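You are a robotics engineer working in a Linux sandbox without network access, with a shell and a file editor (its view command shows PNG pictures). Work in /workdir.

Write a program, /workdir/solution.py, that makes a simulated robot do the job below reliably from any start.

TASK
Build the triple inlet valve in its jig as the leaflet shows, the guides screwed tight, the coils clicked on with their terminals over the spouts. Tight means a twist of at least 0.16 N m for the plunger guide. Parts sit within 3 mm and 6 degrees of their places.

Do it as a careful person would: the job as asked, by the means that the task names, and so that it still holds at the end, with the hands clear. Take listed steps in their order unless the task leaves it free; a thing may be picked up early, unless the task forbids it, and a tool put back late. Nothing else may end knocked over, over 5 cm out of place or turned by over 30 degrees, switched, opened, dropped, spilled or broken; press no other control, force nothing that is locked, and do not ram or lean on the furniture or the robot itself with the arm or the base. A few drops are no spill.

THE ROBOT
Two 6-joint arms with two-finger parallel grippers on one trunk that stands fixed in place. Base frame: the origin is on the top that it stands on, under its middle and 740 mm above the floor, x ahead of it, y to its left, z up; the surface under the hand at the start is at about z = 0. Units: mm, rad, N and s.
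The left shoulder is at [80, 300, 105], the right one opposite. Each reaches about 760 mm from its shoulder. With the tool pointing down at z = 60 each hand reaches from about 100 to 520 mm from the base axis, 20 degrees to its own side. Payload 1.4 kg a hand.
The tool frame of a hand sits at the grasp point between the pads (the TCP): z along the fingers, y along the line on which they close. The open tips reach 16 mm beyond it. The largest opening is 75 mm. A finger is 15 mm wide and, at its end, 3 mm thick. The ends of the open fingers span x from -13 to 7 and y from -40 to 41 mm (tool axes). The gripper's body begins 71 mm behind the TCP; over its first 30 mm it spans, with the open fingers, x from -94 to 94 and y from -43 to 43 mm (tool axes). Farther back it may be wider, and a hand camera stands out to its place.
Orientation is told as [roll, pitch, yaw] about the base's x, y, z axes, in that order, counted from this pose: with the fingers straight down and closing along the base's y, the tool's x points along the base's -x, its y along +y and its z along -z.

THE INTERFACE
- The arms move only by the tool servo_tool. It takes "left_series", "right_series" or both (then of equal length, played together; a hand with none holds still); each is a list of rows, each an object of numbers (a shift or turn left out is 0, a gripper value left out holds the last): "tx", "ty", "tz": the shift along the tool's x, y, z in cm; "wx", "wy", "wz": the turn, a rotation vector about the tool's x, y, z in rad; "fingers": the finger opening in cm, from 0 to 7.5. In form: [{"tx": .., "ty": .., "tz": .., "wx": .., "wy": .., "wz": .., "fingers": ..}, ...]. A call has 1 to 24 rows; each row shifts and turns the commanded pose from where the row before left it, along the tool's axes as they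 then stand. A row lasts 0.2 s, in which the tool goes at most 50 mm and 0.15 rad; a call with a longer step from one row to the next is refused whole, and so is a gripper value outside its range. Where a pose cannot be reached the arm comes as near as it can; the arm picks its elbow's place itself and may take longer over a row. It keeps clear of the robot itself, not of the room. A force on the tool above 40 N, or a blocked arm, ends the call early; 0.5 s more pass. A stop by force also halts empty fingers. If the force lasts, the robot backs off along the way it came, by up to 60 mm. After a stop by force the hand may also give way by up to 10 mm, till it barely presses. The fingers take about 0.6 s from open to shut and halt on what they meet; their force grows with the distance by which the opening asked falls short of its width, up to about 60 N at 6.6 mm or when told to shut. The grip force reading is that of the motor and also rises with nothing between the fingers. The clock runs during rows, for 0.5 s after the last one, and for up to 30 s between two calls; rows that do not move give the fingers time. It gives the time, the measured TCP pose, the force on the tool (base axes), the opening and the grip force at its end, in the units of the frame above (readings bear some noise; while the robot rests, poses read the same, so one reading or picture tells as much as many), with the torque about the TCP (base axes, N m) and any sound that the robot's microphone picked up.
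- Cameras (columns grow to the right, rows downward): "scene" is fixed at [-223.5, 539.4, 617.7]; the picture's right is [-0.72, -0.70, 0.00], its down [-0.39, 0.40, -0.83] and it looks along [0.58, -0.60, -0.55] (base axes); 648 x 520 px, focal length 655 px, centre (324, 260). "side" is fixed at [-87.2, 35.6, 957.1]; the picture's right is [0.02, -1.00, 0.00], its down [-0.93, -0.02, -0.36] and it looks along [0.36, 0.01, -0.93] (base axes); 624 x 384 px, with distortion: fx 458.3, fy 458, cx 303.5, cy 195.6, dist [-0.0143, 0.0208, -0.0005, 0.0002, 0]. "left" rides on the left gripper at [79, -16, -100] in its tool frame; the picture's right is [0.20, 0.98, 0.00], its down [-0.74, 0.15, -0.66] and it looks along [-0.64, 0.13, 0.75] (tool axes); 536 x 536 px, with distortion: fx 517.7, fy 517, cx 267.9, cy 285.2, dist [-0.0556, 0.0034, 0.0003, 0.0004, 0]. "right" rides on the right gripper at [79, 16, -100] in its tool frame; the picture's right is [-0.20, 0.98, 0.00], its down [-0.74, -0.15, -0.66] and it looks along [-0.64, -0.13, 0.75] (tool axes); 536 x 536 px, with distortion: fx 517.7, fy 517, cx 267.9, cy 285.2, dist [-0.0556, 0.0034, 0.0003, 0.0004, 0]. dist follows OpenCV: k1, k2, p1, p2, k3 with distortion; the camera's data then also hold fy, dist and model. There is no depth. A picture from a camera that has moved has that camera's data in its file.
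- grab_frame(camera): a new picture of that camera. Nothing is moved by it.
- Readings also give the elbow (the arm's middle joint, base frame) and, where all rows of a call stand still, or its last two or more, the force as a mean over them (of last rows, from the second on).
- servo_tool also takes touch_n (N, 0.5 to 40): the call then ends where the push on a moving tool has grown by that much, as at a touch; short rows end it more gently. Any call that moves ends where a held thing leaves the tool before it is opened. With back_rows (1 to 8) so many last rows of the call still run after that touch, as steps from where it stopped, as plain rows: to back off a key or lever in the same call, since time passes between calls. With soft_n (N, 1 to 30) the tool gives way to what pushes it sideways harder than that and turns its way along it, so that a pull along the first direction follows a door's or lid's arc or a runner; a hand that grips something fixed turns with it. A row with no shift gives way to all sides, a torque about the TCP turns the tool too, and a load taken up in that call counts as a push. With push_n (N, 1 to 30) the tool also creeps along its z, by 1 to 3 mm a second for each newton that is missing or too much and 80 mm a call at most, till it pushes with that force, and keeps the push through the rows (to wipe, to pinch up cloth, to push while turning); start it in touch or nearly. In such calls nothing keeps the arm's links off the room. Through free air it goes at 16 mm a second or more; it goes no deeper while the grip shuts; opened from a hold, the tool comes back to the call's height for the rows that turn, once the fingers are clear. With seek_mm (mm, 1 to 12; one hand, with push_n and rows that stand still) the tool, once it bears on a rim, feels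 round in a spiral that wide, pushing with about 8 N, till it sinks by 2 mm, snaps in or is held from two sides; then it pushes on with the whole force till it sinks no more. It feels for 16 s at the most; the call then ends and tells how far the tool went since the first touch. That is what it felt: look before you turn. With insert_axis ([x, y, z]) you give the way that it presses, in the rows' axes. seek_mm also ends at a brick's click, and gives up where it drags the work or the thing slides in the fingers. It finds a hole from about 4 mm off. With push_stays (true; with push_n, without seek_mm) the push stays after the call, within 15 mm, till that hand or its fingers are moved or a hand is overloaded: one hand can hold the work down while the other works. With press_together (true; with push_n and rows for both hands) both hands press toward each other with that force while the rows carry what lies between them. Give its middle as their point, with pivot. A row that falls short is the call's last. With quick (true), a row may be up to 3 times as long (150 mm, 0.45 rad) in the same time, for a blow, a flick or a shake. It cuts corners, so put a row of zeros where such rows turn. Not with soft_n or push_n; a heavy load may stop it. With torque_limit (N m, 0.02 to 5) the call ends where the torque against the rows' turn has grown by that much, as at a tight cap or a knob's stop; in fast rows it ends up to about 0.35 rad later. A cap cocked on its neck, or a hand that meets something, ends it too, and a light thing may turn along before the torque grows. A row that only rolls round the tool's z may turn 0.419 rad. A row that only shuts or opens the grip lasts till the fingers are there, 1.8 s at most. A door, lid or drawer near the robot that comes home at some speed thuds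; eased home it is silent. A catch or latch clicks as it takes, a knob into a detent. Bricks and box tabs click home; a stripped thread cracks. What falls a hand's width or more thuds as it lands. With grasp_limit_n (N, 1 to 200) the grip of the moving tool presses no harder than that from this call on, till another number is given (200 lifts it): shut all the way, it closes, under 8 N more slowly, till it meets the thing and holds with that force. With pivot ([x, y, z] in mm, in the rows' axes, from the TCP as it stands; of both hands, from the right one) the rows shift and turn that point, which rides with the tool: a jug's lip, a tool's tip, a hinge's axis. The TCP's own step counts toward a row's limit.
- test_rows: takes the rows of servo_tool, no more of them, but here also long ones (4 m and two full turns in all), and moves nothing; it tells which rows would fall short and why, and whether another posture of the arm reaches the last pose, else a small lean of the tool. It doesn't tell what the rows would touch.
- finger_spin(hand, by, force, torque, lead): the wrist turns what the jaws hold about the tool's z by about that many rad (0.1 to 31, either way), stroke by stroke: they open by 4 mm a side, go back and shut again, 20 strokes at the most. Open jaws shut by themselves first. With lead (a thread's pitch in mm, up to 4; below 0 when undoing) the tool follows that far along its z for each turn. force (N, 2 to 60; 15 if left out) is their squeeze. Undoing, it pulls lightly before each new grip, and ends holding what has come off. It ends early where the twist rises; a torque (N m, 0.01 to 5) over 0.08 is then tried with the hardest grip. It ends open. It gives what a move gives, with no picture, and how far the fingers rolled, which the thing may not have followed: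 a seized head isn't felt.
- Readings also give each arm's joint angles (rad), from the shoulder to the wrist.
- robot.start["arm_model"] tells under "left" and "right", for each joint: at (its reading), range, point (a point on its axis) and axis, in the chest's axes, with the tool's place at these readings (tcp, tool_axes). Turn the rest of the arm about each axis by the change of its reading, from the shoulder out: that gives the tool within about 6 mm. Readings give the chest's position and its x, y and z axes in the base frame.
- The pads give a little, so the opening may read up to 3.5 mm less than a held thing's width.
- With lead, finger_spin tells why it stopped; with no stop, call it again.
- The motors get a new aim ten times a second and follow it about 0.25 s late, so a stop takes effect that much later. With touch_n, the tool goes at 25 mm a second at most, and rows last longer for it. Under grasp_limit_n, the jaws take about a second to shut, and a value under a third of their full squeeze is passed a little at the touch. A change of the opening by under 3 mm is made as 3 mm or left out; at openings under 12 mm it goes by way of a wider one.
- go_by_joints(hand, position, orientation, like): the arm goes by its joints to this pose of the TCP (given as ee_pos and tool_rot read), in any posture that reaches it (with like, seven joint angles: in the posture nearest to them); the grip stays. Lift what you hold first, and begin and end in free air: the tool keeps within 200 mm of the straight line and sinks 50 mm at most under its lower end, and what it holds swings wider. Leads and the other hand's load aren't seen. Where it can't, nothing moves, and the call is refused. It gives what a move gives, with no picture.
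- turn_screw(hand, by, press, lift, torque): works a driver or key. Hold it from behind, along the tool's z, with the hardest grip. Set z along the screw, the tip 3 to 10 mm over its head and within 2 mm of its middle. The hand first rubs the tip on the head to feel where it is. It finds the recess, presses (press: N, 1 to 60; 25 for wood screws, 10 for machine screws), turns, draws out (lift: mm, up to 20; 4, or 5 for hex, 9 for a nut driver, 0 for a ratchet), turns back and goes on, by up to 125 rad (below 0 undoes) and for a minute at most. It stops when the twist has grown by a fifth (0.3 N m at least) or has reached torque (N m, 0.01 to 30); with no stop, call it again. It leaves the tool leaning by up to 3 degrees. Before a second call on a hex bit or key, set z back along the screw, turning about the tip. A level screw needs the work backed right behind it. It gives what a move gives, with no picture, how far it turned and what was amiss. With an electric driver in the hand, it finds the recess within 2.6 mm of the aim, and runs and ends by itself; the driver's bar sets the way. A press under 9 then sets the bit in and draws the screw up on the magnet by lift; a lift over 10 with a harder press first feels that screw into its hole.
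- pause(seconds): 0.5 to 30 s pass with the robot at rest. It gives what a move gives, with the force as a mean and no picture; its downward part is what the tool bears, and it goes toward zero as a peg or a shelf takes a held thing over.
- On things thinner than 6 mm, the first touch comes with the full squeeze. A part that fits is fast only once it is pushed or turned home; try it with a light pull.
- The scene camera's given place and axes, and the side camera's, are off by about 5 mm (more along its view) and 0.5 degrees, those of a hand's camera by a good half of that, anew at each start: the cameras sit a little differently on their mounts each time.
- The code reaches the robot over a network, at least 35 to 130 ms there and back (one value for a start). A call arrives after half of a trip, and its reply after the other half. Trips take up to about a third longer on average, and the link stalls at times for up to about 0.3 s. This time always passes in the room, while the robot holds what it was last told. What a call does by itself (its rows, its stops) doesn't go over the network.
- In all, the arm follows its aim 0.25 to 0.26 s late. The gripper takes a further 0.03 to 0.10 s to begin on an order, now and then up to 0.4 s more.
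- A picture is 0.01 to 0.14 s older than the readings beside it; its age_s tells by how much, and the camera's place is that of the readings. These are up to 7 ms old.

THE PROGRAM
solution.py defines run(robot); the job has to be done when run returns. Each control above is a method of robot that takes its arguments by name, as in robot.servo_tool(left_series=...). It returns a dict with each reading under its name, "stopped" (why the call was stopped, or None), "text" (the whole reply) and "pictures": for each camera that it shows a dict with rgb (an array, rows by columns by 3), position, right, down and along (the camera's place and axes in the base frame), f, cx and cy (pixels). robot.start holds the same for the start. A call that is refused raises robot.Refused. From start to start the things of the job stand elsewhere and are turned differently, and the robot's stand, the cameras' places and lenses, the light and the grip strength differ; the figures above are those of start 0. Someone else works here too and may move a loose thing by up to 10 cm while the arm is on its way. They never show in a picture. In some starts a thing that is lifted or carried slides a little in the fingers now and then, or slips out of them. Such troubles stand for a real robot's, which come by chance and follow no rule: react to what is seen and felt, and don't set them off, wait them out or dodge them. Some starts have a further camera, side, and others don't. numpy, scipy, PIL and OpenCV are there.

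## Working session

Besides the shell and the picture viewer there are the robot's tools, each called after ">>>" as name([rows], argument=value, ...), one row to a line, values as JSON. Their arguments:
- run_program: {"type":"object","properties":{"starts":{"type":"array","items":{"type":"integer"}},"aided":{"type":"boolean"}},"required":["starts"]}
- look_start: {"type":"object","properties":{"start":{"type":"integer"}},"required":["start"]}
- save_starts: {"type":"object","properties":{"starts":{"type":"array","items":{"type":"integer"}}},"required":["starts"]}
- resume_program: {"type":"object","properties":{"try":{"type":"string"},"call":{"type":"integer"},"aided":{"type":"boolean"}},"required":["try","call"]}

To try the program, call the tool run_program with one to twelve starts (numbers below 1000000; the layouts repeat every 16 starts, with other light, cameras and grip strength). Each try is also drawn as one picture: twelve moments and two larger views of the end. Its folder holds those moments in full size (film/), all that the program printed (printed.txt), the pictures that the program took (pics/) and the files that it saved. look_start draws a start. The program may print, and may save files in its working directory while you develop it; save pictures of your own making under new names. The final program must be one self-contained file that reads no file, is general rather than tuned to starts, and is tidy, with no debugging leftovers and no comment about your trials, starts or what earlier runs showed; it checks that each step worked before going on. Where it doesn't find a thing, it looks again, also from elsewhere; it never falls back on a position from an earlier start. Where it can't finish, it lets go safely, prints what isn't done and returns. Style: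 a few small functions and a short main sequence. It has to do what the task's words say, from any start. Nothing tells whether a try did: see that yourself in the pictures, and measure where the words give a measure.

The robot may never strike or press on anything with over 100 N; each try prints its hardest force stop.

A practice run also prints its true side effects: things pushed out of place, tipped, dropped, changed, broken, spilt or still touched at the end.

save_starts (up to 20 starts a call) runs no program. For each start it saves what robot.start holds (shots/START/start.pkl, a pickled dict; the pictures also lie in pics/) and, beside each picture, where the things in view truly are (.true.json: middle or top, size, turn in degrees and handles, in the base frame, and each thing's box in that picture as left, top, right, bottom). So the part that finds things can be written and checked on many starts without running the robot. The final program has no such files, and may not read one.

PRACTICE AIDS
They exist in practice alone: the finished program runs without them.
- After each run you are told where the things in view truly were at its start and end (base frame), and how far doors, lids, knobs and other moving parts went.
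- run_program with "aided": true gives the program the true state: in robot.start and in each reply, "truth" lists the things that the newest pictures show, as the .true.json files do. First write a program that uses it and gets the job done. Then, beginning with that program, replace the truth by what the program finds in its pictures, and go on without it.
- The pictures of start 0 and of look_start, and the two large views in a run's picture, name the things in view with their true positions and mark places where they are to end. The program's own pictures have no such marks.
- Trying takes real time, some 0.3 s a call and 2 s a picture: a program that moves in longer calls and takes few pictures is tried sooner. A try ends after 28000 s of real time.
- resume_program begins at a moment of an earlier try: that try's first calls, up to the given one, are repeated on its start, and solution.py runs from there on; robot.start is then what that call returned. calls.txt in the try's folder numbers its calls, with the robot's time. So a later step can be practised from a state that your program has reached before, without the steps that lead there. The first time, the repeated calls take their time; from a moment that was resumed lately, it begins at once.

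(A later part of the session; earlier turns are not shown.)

```bash
cd /workdir && wc -l src/*.py && cat src/f_arm.py
```

```text
  115 src/a_geom.py
  102 src/b_solid.py
  110 src/c_view.py
  143 src/d_parts.py
   57 src/e_chain.py
  197 src/f_arm.py
  249 src/g_room.py
  131 src/h_measure.py
  109 src/i_survey.py
  189 src/j_search.py
  148 src/k_handle.py
  136 src/l_task.py
  177 src/m_main.py
 1863 total
# ---------------------------------------------------------------- what is known, and how well

class Belief:
    """One Kalman filter over the errors of the arms' models and of the things' poses."""

    def __init__(self):
        self.cov, self.owners = np.zeros((0, 0)), []

    def add(self, owner, cov):
        owner.slot = np.arange(len(cov)) + len(self.cov)
        self.cov = block_diag(self.cov, cov)
        self.owners.append(owner)

    def fade(self, slot, kept, cov):
        """Keeps only a share of what was learnt of some errors; they tend to the covariance `cov`."""
        kept = np.broadcast_to(kept, len(slot))
        self.cov[slot] *= kept[:, None]
        self.cov[:, slot] *= kept
        self.cov[np.ix_(slot, slot)] += cov * (1 - np.outer(kept, kept))

    def learn(self, H, before, after, change):
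        """A pose that depends on the errors by H, of covariance `before`, was measured."""
        gain = self.cov @ H.T @ np.linalg.inv(before)
        self.cov -= gain @ (before - after) @ gain.T
        self.cov = (self.cov + self.cov.T) / 2
        for owner in self.owners:
            owner.correct(gain[owner.slot] @ change)

    def pin(self, owner):
        """Takes a pose as exact from now on, so that all else is known relative to it."""
        H = np.eye(len(self.cov))[owner.slot]
        self.learn(H, H @ self.cov @ H.T, 1e-10 * np.eye(6), np.zeros(6))


# ---------------------------------------------------------------- the arms

BAND = np.array([4.5, 14, 13, 8, 8, 8]) / 1000
PLAY = np.radians([0.15, 0, 0, 0, 0.12, 0.08])
SCATTER = np.array([1.8, 2.6, 2.6, 2.0, 2.0, 2.2]) / 1000
SUBSETS = np.array(list(itertools.product((0, 1), repeat=6))[1:])
DRIFT = np.diag(np.radians([0.1, 0.07, 0.07, 0.12, 0.12, 0.15]) ** 2)


def row_of(move):
    return dict(zip(("tx", "ty", "tz", "wx", "wy", "wz"), np.r_[move[:3] / 10, move[3:]].tolist()))


def rows_between(a, b):
    move = as_step(inv(a) @ b)
    n = int(max(norm(move[:3]) / 48, norm(move[3:]) / 0.145)) + 1
    return [row_of(np.r_[turn(-move[3:] * i / n)[:3, :3] @ move[:3], move[3:]] / n) for i in range(n)]


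class Arm:
    """An arm, with a model of how its true pose differs from its readings."""

    def __init__(self, robot, hand, belief):
        self.robot, self.hand, self.belief, self.chain = robot, hand, belief, Chain(robot.start, hand)
        self.errors = np.zeros((5, 6))
        self.offset, self.sag, self.drift, self.stand, self.flange = self.errors
        self.sag[3:5] = 0.42 * DEG
        belief.add(self, block_diag(np.eye(6) * (2.2 * DEG) ** 2, np.eye(6) * (0.2 * DEG) ** 2, DRIFT,
                                    spread(5, 5, 5, 1.5, 1.5, 1.5), spread(1.5, 1.5, 1.5, 0.6, 0.6, 0.6)))
        self.play, self.lead = np.zeros(6), np.outer((-0.8, 0.8), BAND)
        self.q = self.load = self.grip = None
        self.read(robot.start)
        self.command, self.snapped, self.shunned = self.told, False, []
        self.mount = inv(self.told) @ View(robot.start["pictures"][hand]).pose

    def correct(self, change):
        self.errors += change.reshape(5, 6)

    def read(self, reply):
        axes = Rotation.from_euler("xyz", reply[self.hand + "_tool_rot"]).as_matrix()
        self.told = pose(axes, reply[self.hand + "_ee_pos"]) @ DOWN
        self.opening, self.reply = reply[self.hand + "_width"], reply
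        self.pass_through(self.chain.solve(self.told))

    def pass_through(self, q):
        moved, self.q = (0 * q if self.q is None else q - self.q), q
        self.play = np.clip(self.play - moved, -PLAY, PLAY)
        kept = np.exp(-abs(moved) / 0.08 - norm(moved) / 0.5)
        self.drift *= kept
        self.belief.fade(self.slot[12:18], kept, DRIFT)

    def torques(self, q):
        """What the hand's weight puts on the joints (N m)."""
        points, axes = self.chain.joints(q)
        return -0.011 * np.cross(axes, apply(self.chain.frames(q)[-1], (-44, 0, -105)) - points)[:, 2]

    def slack(self, q):
        """True angles less read ones."""
        return self.offset + self.sag * self.torques(q) + self.drift + self.play

    def frames(self, q):
        """The true frames of links and tool at the readings q."""
        found = [step(self.stand) @ T for T in self.chain.frames(q + self.slack(self.q))]
        return found[:-1] + [found[-1] @ step(self.flange)]

    @property
    def tool(self):
        return self.frames(self.q)[-1]

    def solve(self, tools):
        """The readings at which the tool truly has these poses."""
        return self.chain.solve(inv(step(self.stand)) @ tools @ inv(step(self.flange))) - self.slack(self.q)

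    def sensitivity(self):
        """The tool's step for a change of each of the errors."""
        J = self.chain.jacobian(self.q + self.slack(self.q))
        return np.c_[J, J * self.torques(self.q), J, adjoint(inv(self.tool)), np.eye(6)]

    def call(self, control, **arguments):
        """Runs a control; tells whether it ran to its end."""
        self.read(getattr(self.robot, control)(**arguments))
        self.snapped |= "snap" in self.reply["text"]
        whole = not self.reply["stopped"] and "out of reach" not in self.reply["text"]
        if not whole:
            self.command = self.told
        return whole

    def send(self, postures, then=(), **options):
        """Commands the postures one after the other, and then some plain rows."""
        poses = [self.command, *self.chain.frames(np.array(postures))[-1]]
        rows, self.command = [row for a, b in zip(poses, poses[1:]) for row in rows_between(a, b)] + [*then], poses[-1]
        return all(self.call("servo_tool", **{self.hand + "_series": rows[i:i + 24]}, **options)
                   for i in range(0, len(rows), 24))

    def led(self, ways):
        """What a command has to run ahead of joints that move these ways, for their friction."""
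        return np.where(ways > 0, self.lead[1], np.where(ways < 0, self.lead[0], self.lead.mean(0)))

    def meets_itself(self, postures):
        """Asks the robot whether it would refuse to go through these postures."""
        commands = postures + self.led(np.diff([self.q, *postures], axis=0))
        poses = [self.command, *self.chain.frames(commands)[-1]]
        rows = [row_of(as_step(inv(a) @ b)) for a, b in zip(poses, poses[1:])]
        try:
            return "would meet" in self.robot.test_rows(**{self.hand + "_series": rows})["text"]
        except self.robot.Refused:
            return True

    def learn_lead(self, ways):
        lag = (self.chain.solve(self.command) - self.q).clip(-2.5 * BAND, 2.5 * BAND)
        self.lead += 0.3 * (lag - self.lead) * [ways < 0, ways > 0]

    def follow(self, path, pace=32.0, free=True, **options):
        """Goes through the postures, by at most `pace` mm a row, easing in and out."""
        corners = np.array([self.q, *path])
        fine = np.vstack([np.linspace(a, b, 20, endpoint=False) for a, b in zip(corners, corners[1:])] + [path[-1]])
        places = self.chain.frames(fine)[-1][:, :3, 3]
        way = np.r_[0, np.cumsum(np.maximum(norm(np.diff(places, axis=0)), 290 * norm(np.diff(fine, axis=0))) + 1e-9)]
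        n = int(way[-1] / pace) + 3
        marks = np.cumsum(np.minimum(np.arange(1, n + 1), np.arange(n, 0, -1)).clip(max=3))
        postures = np.transpose([np.interp(marks / marks[-1] * way[-1], way, angles) for angles in fine.T])
        moves = np.diff([self.q, *postures], axis=0)
        ways = moves * (abs(moves).sum(0) > 0.003)
        for q in postures[:-1] if free else ():
            self.pass_through(q)
        commands = postures + self.led(ways)
        whole = self.send([*commands, commands[-1]], **options)
        if whole and free:
            self.learn_lead(ways[-1])
        return whole

    def glide(self, goal, pace=12.0, free=True):
        """Moves the tool straight to a pose."""
        start, move = self.tool, as_step(inv(self.tool) @ goal)
        path = self.solve(np.array([start @ step(move * share) for share in np.linspace(0.25, 1, 4)]))
        if self.chain.leeway(path).min() < -0.025 or not self.follow(path, pace, free):
            raise Trouble("the hand could not go where it should")

    def settle(self, goal, across=0.5, along=1.0, point=(0, 0, 16), tries=8):
        """Nudges the fewest joints till a point of the tool is within these distances of its goal."""
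        scale = np.array([across, across, along, 1.0 * DEG, 1.0 * DEG, 1.2 * DEG])
        kick = np.full(6, 0.4)
        for _ in range(tries):
            weigh = adjoint(shift(*-apply(self.tool, point)) @ self.tool) / scale[:, None]
            error, J = weigh @ as_step(inv(self.tool) @ goal), weigh @ self.chain.jacobian(self.q)
            if max(norm(error[:2]), *abs(error[2:])) < 1:
                break
            moves = np.linalg.pinv(J * SUBSETS[:, None]) @ error * SUBSETS
            move = moves[np.argmin(norm(moves @ J.T - error) ** 2 + SUBSETS @ (norm(J.T) * SCATTER) ** 2)]
            ways, before = np.sign(move), self.q
            aim = before + move + ways * (PLAY + ways * self.play) + self.led(ways)
            if not self.send([aim + ways * kick * BAND, aim, aim]):
                break
            self.learn_lead(ways)
            stuck = (self.q - before) * ways < np.minimum(abs(move) / 2, 0.002)
            kick = np.where(stuck, kick + 0.5, 0.4)

    def set_fingers(self, opening, squeeze=None):
        """Opens or shuts the fingers, with the joints unloaded so that they do not creep meanwhile."""
        self.send([self.q + self.led(0)] * 2, [{"fingers": opening / 10}, {"tx": 0.0}],
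                  **({"grasp_limit_n": squeeze} if squeeze else {}))
```

```bash
cd /workdir && cat src/g_room.py
```

```text
# ---------------------------------------------------------------- the work cell and the room in it

def beads(a, b, radius, gap=None):
    """Spheres (x, y, z, radius) along a line."""
    centres = np.linspace(a, b, int(np.ceil(norm(np.subtract(a, b)) / (gap or radius))) + 1)
    return np.c_[centres, np.full(len(centres), radius)]


def moved(T, spheres):
    centres = apply(T, spheres[:, :3])
    return np.concatenate([centres, np.broadcast_to(spheres[:, 3:], centres.shape[:-1] + (1,))], -1)


def gaps_between(spheres, others):
    """For each row of `spheres` its least distance from `others` (one set, or one for each row)."""
    a, b = spheres[..., :3], others[..., :3]
    squares = (a ** 2).sum(-1)[..., None] + (b ** 2).sum(-1)[..., None, :] - 2 * a @ np.swapaxes(b, -1, -2)
    return (np.sqrt(squares.clip(0)) - spheres[..., 3:] - others[..., None, :, 3]).min((-1, -2))


def hand_spheres(arm, opening):
    camera = arm.mount[:3, 3] + (2, 0, -3)
    found = [beads((-44, 0, -112), (-44, 0, -130), 31), beads((-15, 0, -115), camera, 13), beads(camera, camera, 17)]
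    found += [beads((x, -30, -84), (x, 30, -84), 14, 25) for x in (-80, -56, -32, -8)]
    for z, back, radius in ((14.3, -6, 1.7), (8, -11.5, 2.2), (0, -18.5, 3), (-11, -28, 4), (-24, -39, 6.5),
                            (-42, -54, 10), (-66, -94, 10)):
        for y in (radius + opening / 2, -radius - opening / 2):
            found.append(beads((back + radius, y, z), (8 - radius, y, z), radius, 2.4 * radius + 2))
    return np.vstack(found)


LINKS = (beads((0, 0, -70), (15, 0, 0), 52), beads((45, 0, 0), (264, 0, 0), 36, 30),
         np.vstack([beads((0, 0, 0), (55, 0, 50), 52), beads((100, 0, 45), (252, 0, 0), 38)]),
         beads((10, 0, 30), (74, 0, 42), 38), beads((0, 0, 0), (20, 0, 0), 33))
POLE = np.vstack([beads((0, 0, 15), (0, 0, 40), 62), beads((0, 0, 75), (0, 0, 75), 48),
                  beads((-12, 0, 120), (-190, 0, 560), 30)])


def gaps_to_feet(cell, spheres):
    """Like gaps_between, for the boxes round the arms' feet that the robot's own guard keeps the hands out of."""
    feet = np.array([arm.chain.base * (1, 1, 0) for arm in cell.arms])
    beyond = abs(spheres[..., :3] - feet[:, None, None]) - (36, 100, 53)
    return (norm(beyond.clip(0)) + beyond.max(-1).clip(max=0) - spheres[..., 3] - 5).min((0, 2))


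def link_spheres(frames):
    return [moved(T, spheres) for T, spheres in zip(frames, LINKS)]


def folded(arm, swing):
    """A tightly folded posture, swung outward, with the hand above everything on the table."""
    return np.array([swing * np.sign(arm.chain.base[1]), -2.05, 2.0, 1.35, 0, 0])


def parked(arm):
    """The posture in which an arm leaves the most room to the other one."""
    return folded(arm, 50 * DEG) + (0, 0.38, -0.33, 0.1, 0, 0)


class Thing:
    """A thing and its pose: in the room, or in the tool's frame while an arm holds it."""

    def __init__(self, kind, at, cov, belief):
        self.kind, self.pose, self.source, self.belief = kind, at, at, belief
        self.holder, self.done = None, False
        belief.add(self, cov)

    def correct(self, change):
        self.pose = self.pose @ step(change)

    def put(self, at, cov):
        self.pose = at
        self.belief.fade(self.slot, 0.0, cov)

    @property
    def world(self):
        return self.holder.tool @ self.pose if self.holder else self.pose

    @property
    def squashed(self):
        return self.kind.upright is DIAPHRAGM and self.holder is not None

    @property
    def parts(self):
        """The thing's model; rubber is squashed between the fingers."""
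        if not self.squashed:
            return self.kind.parts
        squash, across = np.eye(4), self.pose[1, :3]
        squash[:3, :3] -= np.outer(across, across) * np.clip(1 - (self.holder.opening + 0.4) / 12, 0, 0.6)
        return placed(squash, self.kind.parts)

    @property
    def stirs(self):
        """How the thing may have moved since its last picture: covariances, and how much better each has to fit."""
        if self.holder:
            to_thing, down = adjoint(inv(self.pose) @ shift(z=10)), np.r_[self.world[2, :3], 0, 0, 0]
            usual, pivoted = (to_thing @ cov @ to_thing.T for cov in
                              (spread(0.15, 0.08, 0.25, 0.15, 0.5, 0.3), spread(1.2, 0.6, 2, 1.2, 10, 2.4)))
            return [(usual, 1), (3 * usual + 25 * np.outer(down, down), 1.15), (pivoted, 1.4)]
        usual = spread(0.4, 0.4, 0.03, 0.05, 0.05, 0.3) * bool(self.kind.grips)
        return [(usual, 1), (64 * usual, 1.15)][:1 + (usual.any() and self.kind is not PLUNGER)]

    @property
    def middle(self):
        return apply(self.world, self.kind.middle)

    def distance(self, points):
        """How far points lie outside the thing, at the least."""
        points = apply(inv(self.world), np.atleast_2d(points))
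        gaps = outside(self.kind.planes, points)
        near = gaps < 20
        gaps[near] = np.maximum(gaps[near], np.min([outside(planes, points[near]) for planes in self.kind.pieces], 0))
        return gaps


UNKNOWN_HEIGHT = 35.0  # kept free over the table while parts are unaccounted for
STRAY_HEIGHT = 16.0  # kept free on every journey, as someone may have moved a part


class Cell:
    """The robot and everything that is known around it."""

    def __init__(self, robot):
        self.robot, self.belief, self.things = robot, Belief(), []
        self.arms = [Arm(robot, hand, self.belief) for hand in ("left", "right")]
        self.lost, self.hints, self.failures = [], [], []
        self.floor, self.margins, self.dice = UNKNOWN_HEIGHT, 1.0, np.random.default_rng(0)

    def add(self, kind, at, cov):
        self.things.append(Thing(kind, at, cov, self.belief))
        return self.things[-1]

    def all(self, *kinds):
        return [thing for thing in self.things if thing.kind in kinds]

    def lose(self, thing):
        """Notes that a thing has to be looked for, near where it was last."""
        self.things.remove(thing)
        self.lost.append((thing.kind.upright, thing.middle * (1, 1, 0)))

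    def other(self, arm):
        return self.arms[arm is self.arms[0]]

    def bounds(self):
        """The corners of the space that is taken to be free of walls."""
        places = np.array([(0, -470, 0), (570, 470, 0)] + [t.middle for t in self.things if t.kind.grips])
        return np.r_[places.min(0)[:2] - (400, 135), self.floor], places.max(0) + (120, 135, 1000)


def clearance(cell, arm, q, opening, without=(), floor=0.0):
    """For an array of postures, the distances to what the robot guards, the other arm, the pole and the room."""
    frames, other = arm.frames(q), cell.other(arm)
    hand = hand_spheres(arm, opening)
    if arm.load and arm.load not in without:
        hand = np.vstack([hand, np.pad(apply(arm.load.pose, arm.load.kind.skin), ((0, 0), (0, 1)))])
    as_read, hand, links = moved(arm.chain.frames(q)[-1], hand), moved(frames[-1], hand), link_spheres(frames)
    spheres = np.concatenate([hand, *links[1:]], 1)
    resting = other.frames(parked(other))
    resting = np.vstack([*link_spheres(resting), moved(resting[-1], hand_spheres(other, 75)[::3] + (0, 0, 0, 10))])
    guarded = np.minimum(gaps_to_feet(cell, as_read), gaps_between(hand, np.concatenate(links[:2], 1)))
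    to_robot = guarded, gaps_between(spheres, resting), gaps_between(spheres, POLE)
    low, high = cell.bounds()
    low[2] = max(low[2], floor)
    least = (np.minimum(spheres[..., :3] - low, high - spheres[..., :3]) - spheres[..., 3:]).min((1, 2))
    owner, spheres = np.repeat(np.arange(len(q)), spheres.shape[1]), spheres.reshape(-1, 4)
    for thing in cell.things:
        if not thing.holder and thing not in without:
            near = np.flatnonzero(spheres[:, 2] - spheres[:, 3] < thing.middle[2] + thing.kind.size + 30)
            near = near[norm(spheres[near, :3] - thing.middle) - spheres[near, 3] < thing.kind.size + 30]
            gaps = thing.distance(spheres[near, :3]) - spheres[near, 3] - 8 * (thing.kind is LEAFLET)
            np.minimum.at(least, owner[near], gaps)
    return np.array([*to_robot, least])


def pose_costs(cell, arm, tools, opening, rise=0.0, without=(), margin=2.5):
    """How awkward each tool pose is, with the way up from it; infinite where it cannot be taken."""
    flat = tools.reshape(-1, 4, 4)
    q = np.array([arm.solve(shift(z=z) @ flat) for z in ((0, rise / 2, rise) if rise else (0,))])
    leeway, room = arm.chain.leeway(q).min(0), np.zeros((len(flat), 4))
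    able = np.flatnonzero(leeway > 0.03)
    for some in np.array_split(able, len(able) // 300 + 1) if len(able) else ():
        room[some] = np.min([clearance(cell, arm, row[some], opening, without) for row in q], 0).T
    costs = (((0.22 - leeway).clip(0) / 0.1) ** 2 + norm((np.add(margin, (9, 17, 12, 9)) - room).clip(0) / 3) ** 2
             + 12 * (1 + flat[:, 2, 2]) + 0.15 * q[0, :, 5] ** 2
             + sum(weight * np.exp(-(norm(q - posture).min(0) / near) ** 2)
                   for posture, dislike in arm.shunned for weight, near in ((25, 0.025), (dislike, 0.33))))
    return np.where((room + (5, -8, 0, 0)).min(1) > margin, costs, np.inf).reshape(tools.shape[:-2])


def is_refused(cell, arm, path):
    """Whether the robot's own guard would stop an arm on its way through these postures."""
    corners = [arm.q, *path]
    q = np.vstack([np.linspace(a, b, 24 // len(path) + 1)[1:] for a, b in zip(corners, corners[1:])])
    return clearance(cell, arm, q, arm.opening)[:3].min() < 35 and arm.meets_itself(q)


def routes(cell, arm, goal):
    """Yields ever longer ways to the goal that are well clear of everything, from lazily checked road maps."""
    ends = np.array([arm.q, goal])
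    cramped = clearance(cell, arm, ends, arm.opening, floor=STRAY_HEIGHT)[:, None] - 3

    def roomy(q):
        wanted = np.min(cramped + 55 * norm(q[:, None, :5] - ends[:, :5]), -1).clip(max=4 + 20 * cell.margins)
        leeway = min(arm.chain.leeway(ends).min() - 0.01, 0.02)
        return (clearance(cell, arm, q, arm.opening, floor=STRAY_HEIGHT) > wanted).all(0) & (arm.chain.leeway(q) > leeway)

    for count, scatter in ((0, 0), (60, 0.15), (150, 0.35), (250, 0.7)):
        nodes = arm.q + cell.dice.uniform(-0.4, 1.4, (count, 1)).clip(0, 1) * (goal - arm.q)
        nodes += scatter * (cell.dice.normal(size=(count, 6)) - (0, 0.6, 0.3, 0, 0, 0))
        nodes = np.vstack([ends, nodes[roomy(nodes)] if count else nodes])
        lengths, checked = norm(nodes[:, None] - nodes) + 0.3, set()
        for _ in range(250):
            before = dijkstra(lengths, indices=1, return_predecessors=True)[1]
            if before[0] < 0:
                break
            route = [0]
            while route[-1] != 1:
                route.append(before[route[-1]])
            for a, b in zip(route, route[1:]):
                if (a, b) not in checked and not roomy(np.linspace(*nodes[[a, b]], int(lengths[a, b] / 0.04))).all():
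                    break
                checked.add((a, b))
            else:
                yield nodes[route[1:]]
                a, b = route[:2] if is_refused(cell, arm, nodes[route[1:2]]) else route[-2:]
            lengths[a, b] = lengths[b, a] = 0


def go_to(cell, arm, goal, sink=0.0):
    """Takes an arm to a posture from which its hand can go straight down by `sink`."""
    onward = [arm.solve(shift(z=-sink) @ arm.frames(goal)[-1]), goal] if sink else []
    for path in itertools.islice(routes(cell, arm, goal), 12 * (arm.chain.leeway(goal) > -0.02)):
        if not is_refused(cell, arm, [*path, *onward]):
            if not all(arm.follow([q]) for q in path):
                raise Trouble("the arm was stopped on its way")
            return
    arm.shunned.append((goal, 3))
    raise Unreachable("there is no free way for the arm")


def travel(cell, arm, goal, sink=0.0):
    """Like go_to, with the other arm parked first."""
    other = cell.other(arm)
    if norm(other.q - parked(other)) > 0.15:
        go_to(cell, other, parked(other))
    if norm(arm.q - goal) > 0.01:
        go_to(cell, arm, goal, sink)
```

```bash
cd /workdir && cat src/k_handle.py
```

```text
# ---------------------------------------------------------------- picking and placing

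def opening_for(cell, grip):
    return grip.width + 6 + 9 * cell.margins


def rise_for(kind):
    """How far the hand has to rise from a grip for its fingers to clear the thing."""
    return kind.height - apply(kind.grips[0].holds[0], 16 * Z)[2] + 20


def grip_costs(cell, thing, places, rise=0.0, without=(), kind=None):
    """Costs [place, arm, hold, spin] of holding the thing at these places."""
    kind = kind or thing.kind
    spun, rise = np.array(places)[:, None, None] @ kind.spins, max(rise, rise_for(kind))
    return np.stack([np.concatenate([
        pose_costs(cell, arm, spun @ grip.holds[:, None], opening_for(cell, grip), rise, [thing, *without], grip.margin)
        + grip.bother for grip in kind.grips], 1) for arm in cell.arms], 1)


def seat_costs(cell, thing, places, rise, without=(), kind=None):
    """Like grip_costs, where only the usual grip will do."""
    costs = grip_costs(cell, thing, places, rise, without, kind)
    costs[:, :, len((kind or thing.kind).grips[0].holds):] = np.inf
    return costs


def neighbours(cell, thing):
    """The large things next to a thing, which help to measure it."""
    return [t for t in cell.all(JIG, RACK, BODY) if t is not thing and norm(t.middle - thing.middle) < t.kind.size + 10]


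def reach_for(cell, arm, thing, grip, hold):
    """Brings the open fingers down round a thing, to `hold` in the thing's frame."""
    kind, arm.grip = thing.kind, grip
    arm.set_fingers(opening_for(cell, grip))
    travel(cell, arm, arm.solve(shift(z=rise_for(kind)) @ thing.pose @ hold), rise_for(kind))
    for height in (rise_for(kind) - 14, 0):
        if not look(cell, arm, *neighbours(cell, thing), thing)[-1]:
            cell.lose(thing)
            raise Trouble("the " + kind.name + " is not where it was")
        if not height and cell.margins < 1:
            arm.settle(shift(z=rise_for(kind) - 14) @ thing.pose @ hold, 0.8, 2)
        arm.glide(shift(z=height) @ thing.pose @ hold)


def is_gripping(arm):
    return arm.grip.width / 3 - 0.5 < arm.opening < arm.grip.width + 3


def close_on(cell, arm, thing, hold, within=0.9):
    """Shuts the fingers on a thing; once more if the hand has crept meanwhile."""
    opening = arm.opening
    for tries_left in (2, 1, 0):
        look(cell, arm, *neighbours(cell, thing), thing)
        arm.settle(thing.pose @ hold, within, within)
        arm.set_fingers(0, arm.grip.squeeze)
        if not is_gripping(arm):
            raise Trouble("the fingers did not close on the " + thing.kind.name)
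        if not tries_left or abs((arm.tool - thing.pose @ hold)[2, 3]) < 2 * within:
            return
        arm.set_fingers(opening)


def put_in_hand(thing, held):
    thing.put(held, adjoint(inv(held)) @ spread(0.8, 0.3, 0.8, 1, 1.5, 2) @ adjoint(inv(held)).T)


def pick(cell, arm, thing, grip, hold):
    reach_for(cell, arm, thing, grip, hold)
    close_on(cell, arm, thing, hold)
    arm.load, thing.holder, thing.source = thing, arm, thing.pose
    put_in_hand(thing, step(as_step(inv(arm.tool) @ thing.pose @ hold) * (1, 0, 1, 0, 1, 0)) @ inv(hold))
    arm.glide(shift(z=rise_for(thing.kind)) @ arm.tool, 9)
    check_hold(cell, arm)


def check_hold(cell, arm, *others):
    """Measures the held thing, and the others, in one picture."""
    if look(cell, arm, arm.load, *others)[0] is False or not is_gripping(arm):
        raise Trouble("the " + arm.load.kind.name + " is no longer as it was gripped")


def release(arm):
    """Opens the fingers a little; less so if they meet something, lest they take it along."""
    arm.set_fingers(arm.grip.width + 9)
    if arm.opening < arm.grip.width + 7:
        arm.set_fingers(arm.opening - 3.2)


def let_go(arm, at, cov, rise, kind=None):
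    thing = arm.load
    release(arm)
    arm.load, thing.holder, thing.kind = None, None, kind or thing.kind
    thing.put(at, cov)
    arm.glide(shift(z=rise) @ arm.tool, 9)


def free_spots(cell, thing, count):
    """Some places on the table that lie well within reach and away from everything else."""
    spots = np.c_[cell.dice.uniform((110, -430), (430, 430), (600, 2)), np.full(600, 5.0)]
    reaches = np.array([norm(spots[:, :2] - arm.chain.base[:2]) for arm in cell.arms]).min(0)
    room = np.min([t.distance(spots) for t in cell.things if t is not thing] + [norm(spots) - 110], 0) - thing.kind.size
    good = np.argsort((50 - room).clip(0) + (abs(reaches - 300) - 90).clip(0), kind="stable")[:count]
    return [shift(*spot[:2]) for spot in spots[good[room[good] > 15]]]


def around(spots, count):
    return [spot @ turn(Z * yaw) for spot in spots for yaw in np.arange(count) * 2 * np.pi / count]


def fetch(cell, thing, places, there):
    """Picks a thing up for one of the places, whose grip costs are `there`; returns arm, place and spin.

    Where no grip suits both ends, the thing is first moved to a spot from which one does."""
    kind = thing.kind
    for _ in range(4):
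        here = grip_costs(cell, thing, [thing.pose])
        goals, ends, costs = places, there, here.min(-1) + there.min(-1)
        if costs.min() > there.min() + here.min() + 7 or np.isinf(costs.min()):
            spots = around(free_spots(cell, thing, 12), 1 if kind.is_round else 8)
            via = grip_costs(cell, thing, spots)
            onward = (via.min(-1) + there.min((0, -1))).min((1, 2), keepdims=True)
            relay = here.min(-1) + via.min(-1) + onward.clip(max=200) + 5
            if relay.min() < costs.min():
                goals, ends, costs = spots, via, relay
        if np.isinf(costs.min()):
            raise Unreachable("the " + kind.name + " cannot be gripped where it is")
        place, side, which = best(costs)
        arm, start, (grip, hold) = cell.arms[side], kind.spins[here[0, side, which].argmin()], kind.holds[which]
        spin = kind.spins[ends[place, side, which].argmin()] @ inv(start)
        pick(cell, arm, thing, grip, start @ hold)
        if goals is places:
            return arm, place, spin
        set_down(cell, arm, goals[place] @ spin)
    raise Trouble("the " + kind.name + " cannot be brought to its place")


def set_down(cell, arm, place, kind=None, rests=None):
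    """Puts the held thing on the table; it may come to rest otherwise than it is let go."""
    thing, rise = arm.load, rise_for(kind or arm.load.kind)
    travel(cell, arm, arm.solve(shift(z=rise) @ place @ inv(thing.pose)), rise)
    look(cell, arm, thing, *cell.all(JIG))
    arm.glide(shift(z=8) @ place @ inv(thing.pose))
    arm.glide(shift(z=-0.5) @ place @ inv(thing.pose), 4, free=False)
    let_go(arm, place if rests is None else rests, spread(4, 4, 0.2, 0.2, 0.2, 4), rise, kind)
```

```bash
cd /workdir && cat src/m_main.py src/l_task.py
```

```text
STIFFNESS = np.array([80, 80, 80, 20, 10, 10.0])  # N m / rad


def click(arm, coil):
    """Presses the held coil straight down, harder step by step, till it is heard to snap on."""
    for force in range(4, 37, 4):
        if not arm.snapped:
            points, axes = arm.chain.joints(arm.q)
            torques = np.cross(axes, coil.world[:3, 3] - points) @ Z * -force / 1000
            arm.send([arm.q + arm.led(0) + torques / STIFFNESS] * 3)
    if not arm.snapped:
        raise Trouble("the coil does not click on")


def easiest(cell, kind):
    """The loose part of a kind that is easiest to grip."""
    loose = [thing for thing in cell.things if thing.kind.upright is kind and not thing.done]
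    return min(loose, key=lambda t: grip_costs(cell, t, [t.pose]).min() + cell.dice.uniform(0, 2))


def confirm(cell, arm, thing, seat, supports):
    """Checks that a thing that was let go sits in its seat, from elsewhere if need be."""
    for tries_left in (2, 1, 0):
        if look(cell, arm, *supports, thing, least=0.43)[-1]:
            twist = 0 if thing.kind.is_round else yaw_of(inv(seat()) @ thing.pose)
            if offset_from(thing, seat())[0] < 2 and abs(twist) < 4 * DEG:
                thing.done = True
                return
        elif not tries_left:
            cell.lose(thing)
        if tries_left:
            arm = go_and_see(cell, thing.middle, (170, 210))
    raise Trouble("the " + thing.kind.name + " does not sit in its place")


def fit(cell, kind, seat, entry, supports):
    """Takes a loose part, puts it into its seat and checks it there."""
    thing = easiest(cell, kind)
    there = seat_costs(cell, thing, [seat()], entry + 14, supports, kind)
    if thing.kind is LYING_PLUNGER:
        rack_up(cell, thing)
    elif thing.kind is not kind:
        stand_up(cell, thing, there)
    arm, _, spin = fetch(cell, thing, [seat()], there)
    arm.snapped = False
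    insert(cell, arm, lambda: seat() @ spin, entry, supports)
    if kind is COIL:
        click(arm, thing)
    let_go(arm, seat() @ spin, SEATED, rise_for(kind))
    confirm(cell, arm, thing, seat, supports)


def stack(cell, y):
    """The jig, the body and what has been fitted to the body's cup at y."""
    body = cell.all(BODY)[0]
    return [*cell.all(JIG), body, *(t for t in cell.all(DIAPHRAGM, PLUNGER, GUIDE)
                                    if t.done and offset_from(t, body.pose @ shift(0, y))[0] < 10)]


def fit_body(cell):
    jig = cell.all(JIG)[0]
    fit(cell, BODY, lambda: jig.pose @ shift(z=8), 12, [jig])


def fit_diaphragm(cell, y):
    below = stack(cell, y)
    fit(cell, DIAPHRAGM, lambda: below[1].pose @ shift(0, y, 26), 8, below)


def fit_plunger(cell, y):
    below = stack(cell, y)
    fit(cell, PLUNGER, lambda: pose(below[1].pose[:3, :3], apply(below[2].pose, 10 * Z)), 9.2, below)


def fit_guide(cell, y):
    below = stack(cell, y)
    fit(cell, GUIDE, lambda: below[1].pose @ shift(0, y, THREAD_START), 35, below)
    for enclosed in below[2:]:
        cell.things.remove(enclosed)


def screw_guide(cell, y):
    jig, body, guide = stack(cell, y)
    arm = screw_on(cell, guide, body)
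    guide.put(body.pose @ shift(0, y, THREAD_END) @ turn(Z * yaw_of(inv(body.pose) @ guide.pose)), SEATED)
    confirm(cell, arm, guide, lambda: body.pose @ shift(0, y, THREAD_END), [jig, body])


def fit_coil(cell, y):
    below = stack(cell, y)
    fit(cell, COIL, lambda: pose(below[1].pose[:3, :3], apply(below[2].pose, 24.6 * Z)), 26, below)


CUPS = {"right": -PITCH, "middle": 0.0, "left": PITCH}
STEPS = [("put the valve body in the jig", fit_body, ())] + [
    (words.format(cup), action, (y,))
    for stage in ([("put in the {} diaphragm", fit_diaphragm)], [("put in the {} plunger", fit_plunger)],
                  [("set on the {} guide", fit_guide), ("screw the {} guide tight", screw_guide)],
                  [("click on the {} coil", fit_coil)])
    for cup, y in CUPS.items() for words, action in stage]


def put_away(cell, arm):
    """Puts the held thing back where it came from, or on a free spot."""
    thing = arm.load
    spots = list(thing.source @ thing.kind.spins)
    spots += [] if thing.kind is PLUNGER else around(free_spots(cell, thing, 8), 12)
    rise(arm, 40)
    costs = pose_costs(cell, arm, spots @ inv(thing.pose), arm.grip.width + 9, 50, [thing], -3)
    spot = spots[np.argmin(costs)]
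    if thing.kind is PLUNGER:
        into_rack(cell, arm, spot)
    else:
        set_down(cell, arm, spot)


def free_hands(cell):
    """Puts down what the hands hold, or notes it as lost, and lifts them clear."""
    for arm in cell.arms:
        for _ in range(3):
            if arm.load and is_gripping(arm):
                with contextlib.suppress(Trouble):
                    put_away(cell, arm)
        if arm.load:
            cell.lose(arm.load)
            arm.load = None
        if arm.tool[2, 3] < 115:
            if arm.grip and arm.opening < arm.grip.width + 5:
                release(arm)
            rise(arm, 50)
        if arm.opening < 70 and clearance(cell, arm, arm.q[None], 75).min() > 10:
            arm.set_fingers(75)


def rise(arm, height):
    """Lifts the hand straight up, as far as the arm allows."""
    path = arm.solve(np.array([shift(z=z) @ arm.tool for z in np.arange(5, height + 1, 5)]))
    path = list(itertools.takewhile(lambda q: arm.chain.leeway(q) > 0, path))
    if path:
        arm.follow(path, 8)


def persist(cell, action, arguments):
    """Does a step; after a mishap it frees the hands, finds the parts again and starts the step otherwise."""
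    cell.margins, patience = 1.0, 8.0
    for arm in cell.arms:
        arm.shunned = []
    while True:
        try:
            find_parts(cell)
            return action(cell, *arguments)
        except Unreachable as trouble:
            cell.margins, patience, reason = 0.75 * cell.margins, patience - 0.25, trouble
        except Trouble as trouble:
            patience, reason = 0 if isinstance(trouble, Missing) else patience - 1, trouble
            for arm in cell.arms:
                if norm(arm.q - parked(arm)) > 0.2:
                    arm.shunned.append((arm.q, 35))
        free_hands(cell)
        if patience <= 0:
            raise reason


def run(robot):
    cell, steps = Cell(robot), list(STEPS)
    try:
        survey(cell)
        while steps:
            persist(cell, *steps[0][1:])
            steps.pop(0)
    except (Trouble, robot.Refused) as trouble:
        print(f"Stopped, as {trouble}. Not done:", "; ".join(words for words, *_ in steps))
    for arm in cell.arms:
        with contextlib.suppress(Trouble):
            travel(cell, arm, parked(arm))
# ---------------------------------------------------------------- the steps of the job

SEATED = spread(0.8, 0.8, 0.15, 0.2, 0.2, 0.5)


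def offset_from(thing, seat):
    """How far a thing is beside its seat, and above it."""
    x, y, z = apply(inv(seat), thing.world[:3, 3])
    return np.hypot(x, y), z


def insert(cell, arm, seat, entry, supports, aim=0.4):
    """Lines the held thing up over its seat and lowers it from the height `entry`, where it meets the rim.

    `seat` is a function, for the seat moves with every new picture of its supports."""
    thing = arm.load

    def above(height):
        return shift(z=height) @ seat() @ inv(thing.pose)

    travel(cell, arm, arm.solve(above(entry + 14)), entry + 14)
    for _ in range(4):
        check_hold(cell, arm, *supports)
        arm.glide(above(entry + 4))
        for _ in range(4):
            check_hold(cell, arm, *supports)
            beside, height = offset_from(thing, seat())
            if beside < 1.25 * aim and abs(height - entry - 2.5) < 1.5:
                break
            arm.settle(above(entry + 2.5), aim, point=thing.pose[:3, 3])
        for height in (*np.arange(entry - 3, 0, -8), 0, -2.5, -5):
            arm.glide(above(height), 4, free=False)
            if not 1 < offset_from(thing, seat())[1] < height + 6.5:
                break
        check_hold(cell, arm, *supports)
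        beside, height = offset_from(thing, seat())
        if beside < 3.5 and height < 3:
            return
        arm.glide(shift(z=entry + 8 - height) @ arm.tool, 6)
    raise Trouble("the " + thing.kind.name + " does not go into its place")


def into_rack(cell, arm, hole):
    rack = cell.all(RACK)[0]
    offset = inv(rack.pose) @ hole
    insert(cell, arm, lambda: rack.pose @ offset, 11, [rack], 0.6)
    let_go(arm, rack.pose @ offset, IN_RACK, rise_for(PLUNGER))


def rack_up(cell, plunger):
    """Takes a lying plunger with a leaning hand and stands it in a free hole of the rack."""
    others = [t for t in cell.all(PLUNGER, LYING_PLUNGER) if t is not plunger]
    holes = around([hole for hole in rack_holes(cell) if all(t.distance(apply(hole, 14 * Z))[0] > 6 for t in others)], 24)
    if not holes:
        raise Trouble("the rack has no free hole")
    places = np.array(holes) @ inv(LYING_PLUNGER.lie)
    arm, place, _ = fetch(cell, plunger, places, seat_costs(cell, plunger, places, 30))
    plunger.kind, plunger.source = PLUNGER, holes[place]
    put_in_hand(plunger, plunger.pose @ LYING_PLUNGER.lie)
    into_rack(cell, arm, holes[place])


def stand_up(cell, thing, there):
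    """Takes a lying part with a leaning hand and sets it down so that it drops upright."""
    upright, lie, spots = thing.kind.upright, thing.kind.lie, free_spots(cell, thing, 12)
    onward = (grip_costs(cell, thing, spots, kind=upright).min(-1) + there.min(-1)).min((1, 2)).clip(max=60)
    stands, tilts = around(spots, 8), np.radians([14, 24])
    tipped = [shift(z=1 - apply(T, upright.corners)[:, 2].min()) @ T for T in map(turn, np.outer(tilts, lie[1, :3]))]
    places = [stand @ T @ inv(lie) for stand in stands for T in tipped]
    extra = np.add.outer(np.repeat(onward, 8), 8 * tilts).reshape(-1, 1, 1, 1)
    arm, place, _ = fetch(cell, thing, places, seat_costs(cell, thing, places, 55) + extra)
    set_down(cell, arm, places[place], upright, stands[place // len(tilts)])


THREAD_START, THREAD_END, THREAD_PITCH = 32.2, 26.0, 2.0
COLLAR = GUIDE.grips[0]
UPRIGHT = COLLAR.holds[0]
TIGHT = 0.4  # N m as read: the 0.16 that is asked for, the wrist's friction and a reserve


def stroke_spins(cell, arm, guide):
    """The longest clockwise run of spins through which the upright hand can turn a guide."""
    tools = guide.pose @ GUIDE.spins @ UPRIGHT
    order = np.argsort(arm.solve(tools)[:, 5])
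    able = pose_costs(cell, arm, tools[order], COLLAR.width + 9, without=[guide], margin=1.5) < 9
    return max((list(run) for ok, run in itertools.groupby(order, dict(zip(order, able)).get) if ok), key=len, default=[])


def swing(arm, guide, angles, lead=0.0, **options):
    """Turns the upright hand about a guide's axis; with a lead it follows the thread and bears on it."""
    sink = np.array([shift(z=lead * ((angle - angles[0]) / (2 * np.pi) - 0.6)) for angle in angles])
    return arm.follow(arm.solve(guide.pose @ sink @ turns(Z, angles) @ UPRIGHT), free=not lead, **options)


def spin_of(arm, guide, angles):
    """The angle by which the hand stands turned about a guide, within a run of angles."""
    middle = np.mean(angles)
    return middle + yaw_of(turn(Z * -middle) @ inv(guide.pose) @ arm.tool @ inv(UPRIGHT))


def tighten(arm, guide, angles):
    """Turns on in small steps with the hardest grip; tells whether the twist was reached."""
    for angle in np.arange(spin_of(arm, guide, angles), angles[-1], -2.5 * DEG)[1:24]:
        swing(arm, guide, np.array([angle]), THREAD_PITCH, grasp_limit_n=200)
        if arm.reply[arm.hand + "_torque"][2] > TIGHT:
            return True
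    return False


def screw_on(cell, guide, body):
    """Runs a guide down its thread, stroke by stroke, and tightens it."""
    runs = [stroke_spins(cell, arm, guide) for arm in cell.arms]
    side = int(len(runs[1]) > len(runs[0]))
    arm, spins = cell.arms[side], runs[side]
    costs = grip_costs(cell, guide, [guide.pose])[0, side][:, spins]
    if len(spins) < 4 or np.isinf(costs.min()):
        raise Unreachable("no room to turn the plunger guide")
    hold, start = best(costs + 0.05 * np.arange(len(spins)))
    angles = np.unwrap(np.array(spins) * 15 * DEG)
    reach_for(cell, arm, guide, COLLAR, turn(Z * angles[start]) @ COLLAR.holds[hold])
    for _ in range(10 + 120 // len(spins)):
        arm.set_fingers(COLLAR.width + 9)
        swing(arm, guide, np.linspace(spin_of(arm, guide, angles), angles[0], 16), pace=42)
        close_on(cell, arm, guide, turn(Z * angles[0]) @ UPRIGHT, 1.1)
        height = offset_from(guide, body.pose)[1]
        near_end = height + THREAD_PITCH * (angles[-1] - angles[0]) / (2 * np.pi) < THREAD_END + 1
        whole = swing(arm, guide, angles, THREAD_PITCH, pace=20 if near_end else 42, torque_limit=0.15)
        sunk = min(THREAD_PITCH * (angles[0] - spin_of(arm, guide, angles)) / (2 * np.pi), height - THREAD_END)
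        guide.put(guide.pose @ shift(z=-sunk), spread(0.7, 0.7, 0.4, 0.2, 0.2, 0.5))
        if not whole and height - sunk < THREAD_END + 1.5 and tighten(arm, guide, angles):
            arm.set_fingers(COLLAR.width + 9)
            arm.glide(shift(z=rise_for(GUIDE)) @ guide.pose @ turn(Z * spin_of(arm, guide, angles)) @ COLLAR.holds[hold], 9)
            return arm
    raise Trouble("the plunger guide does not become tight")
```

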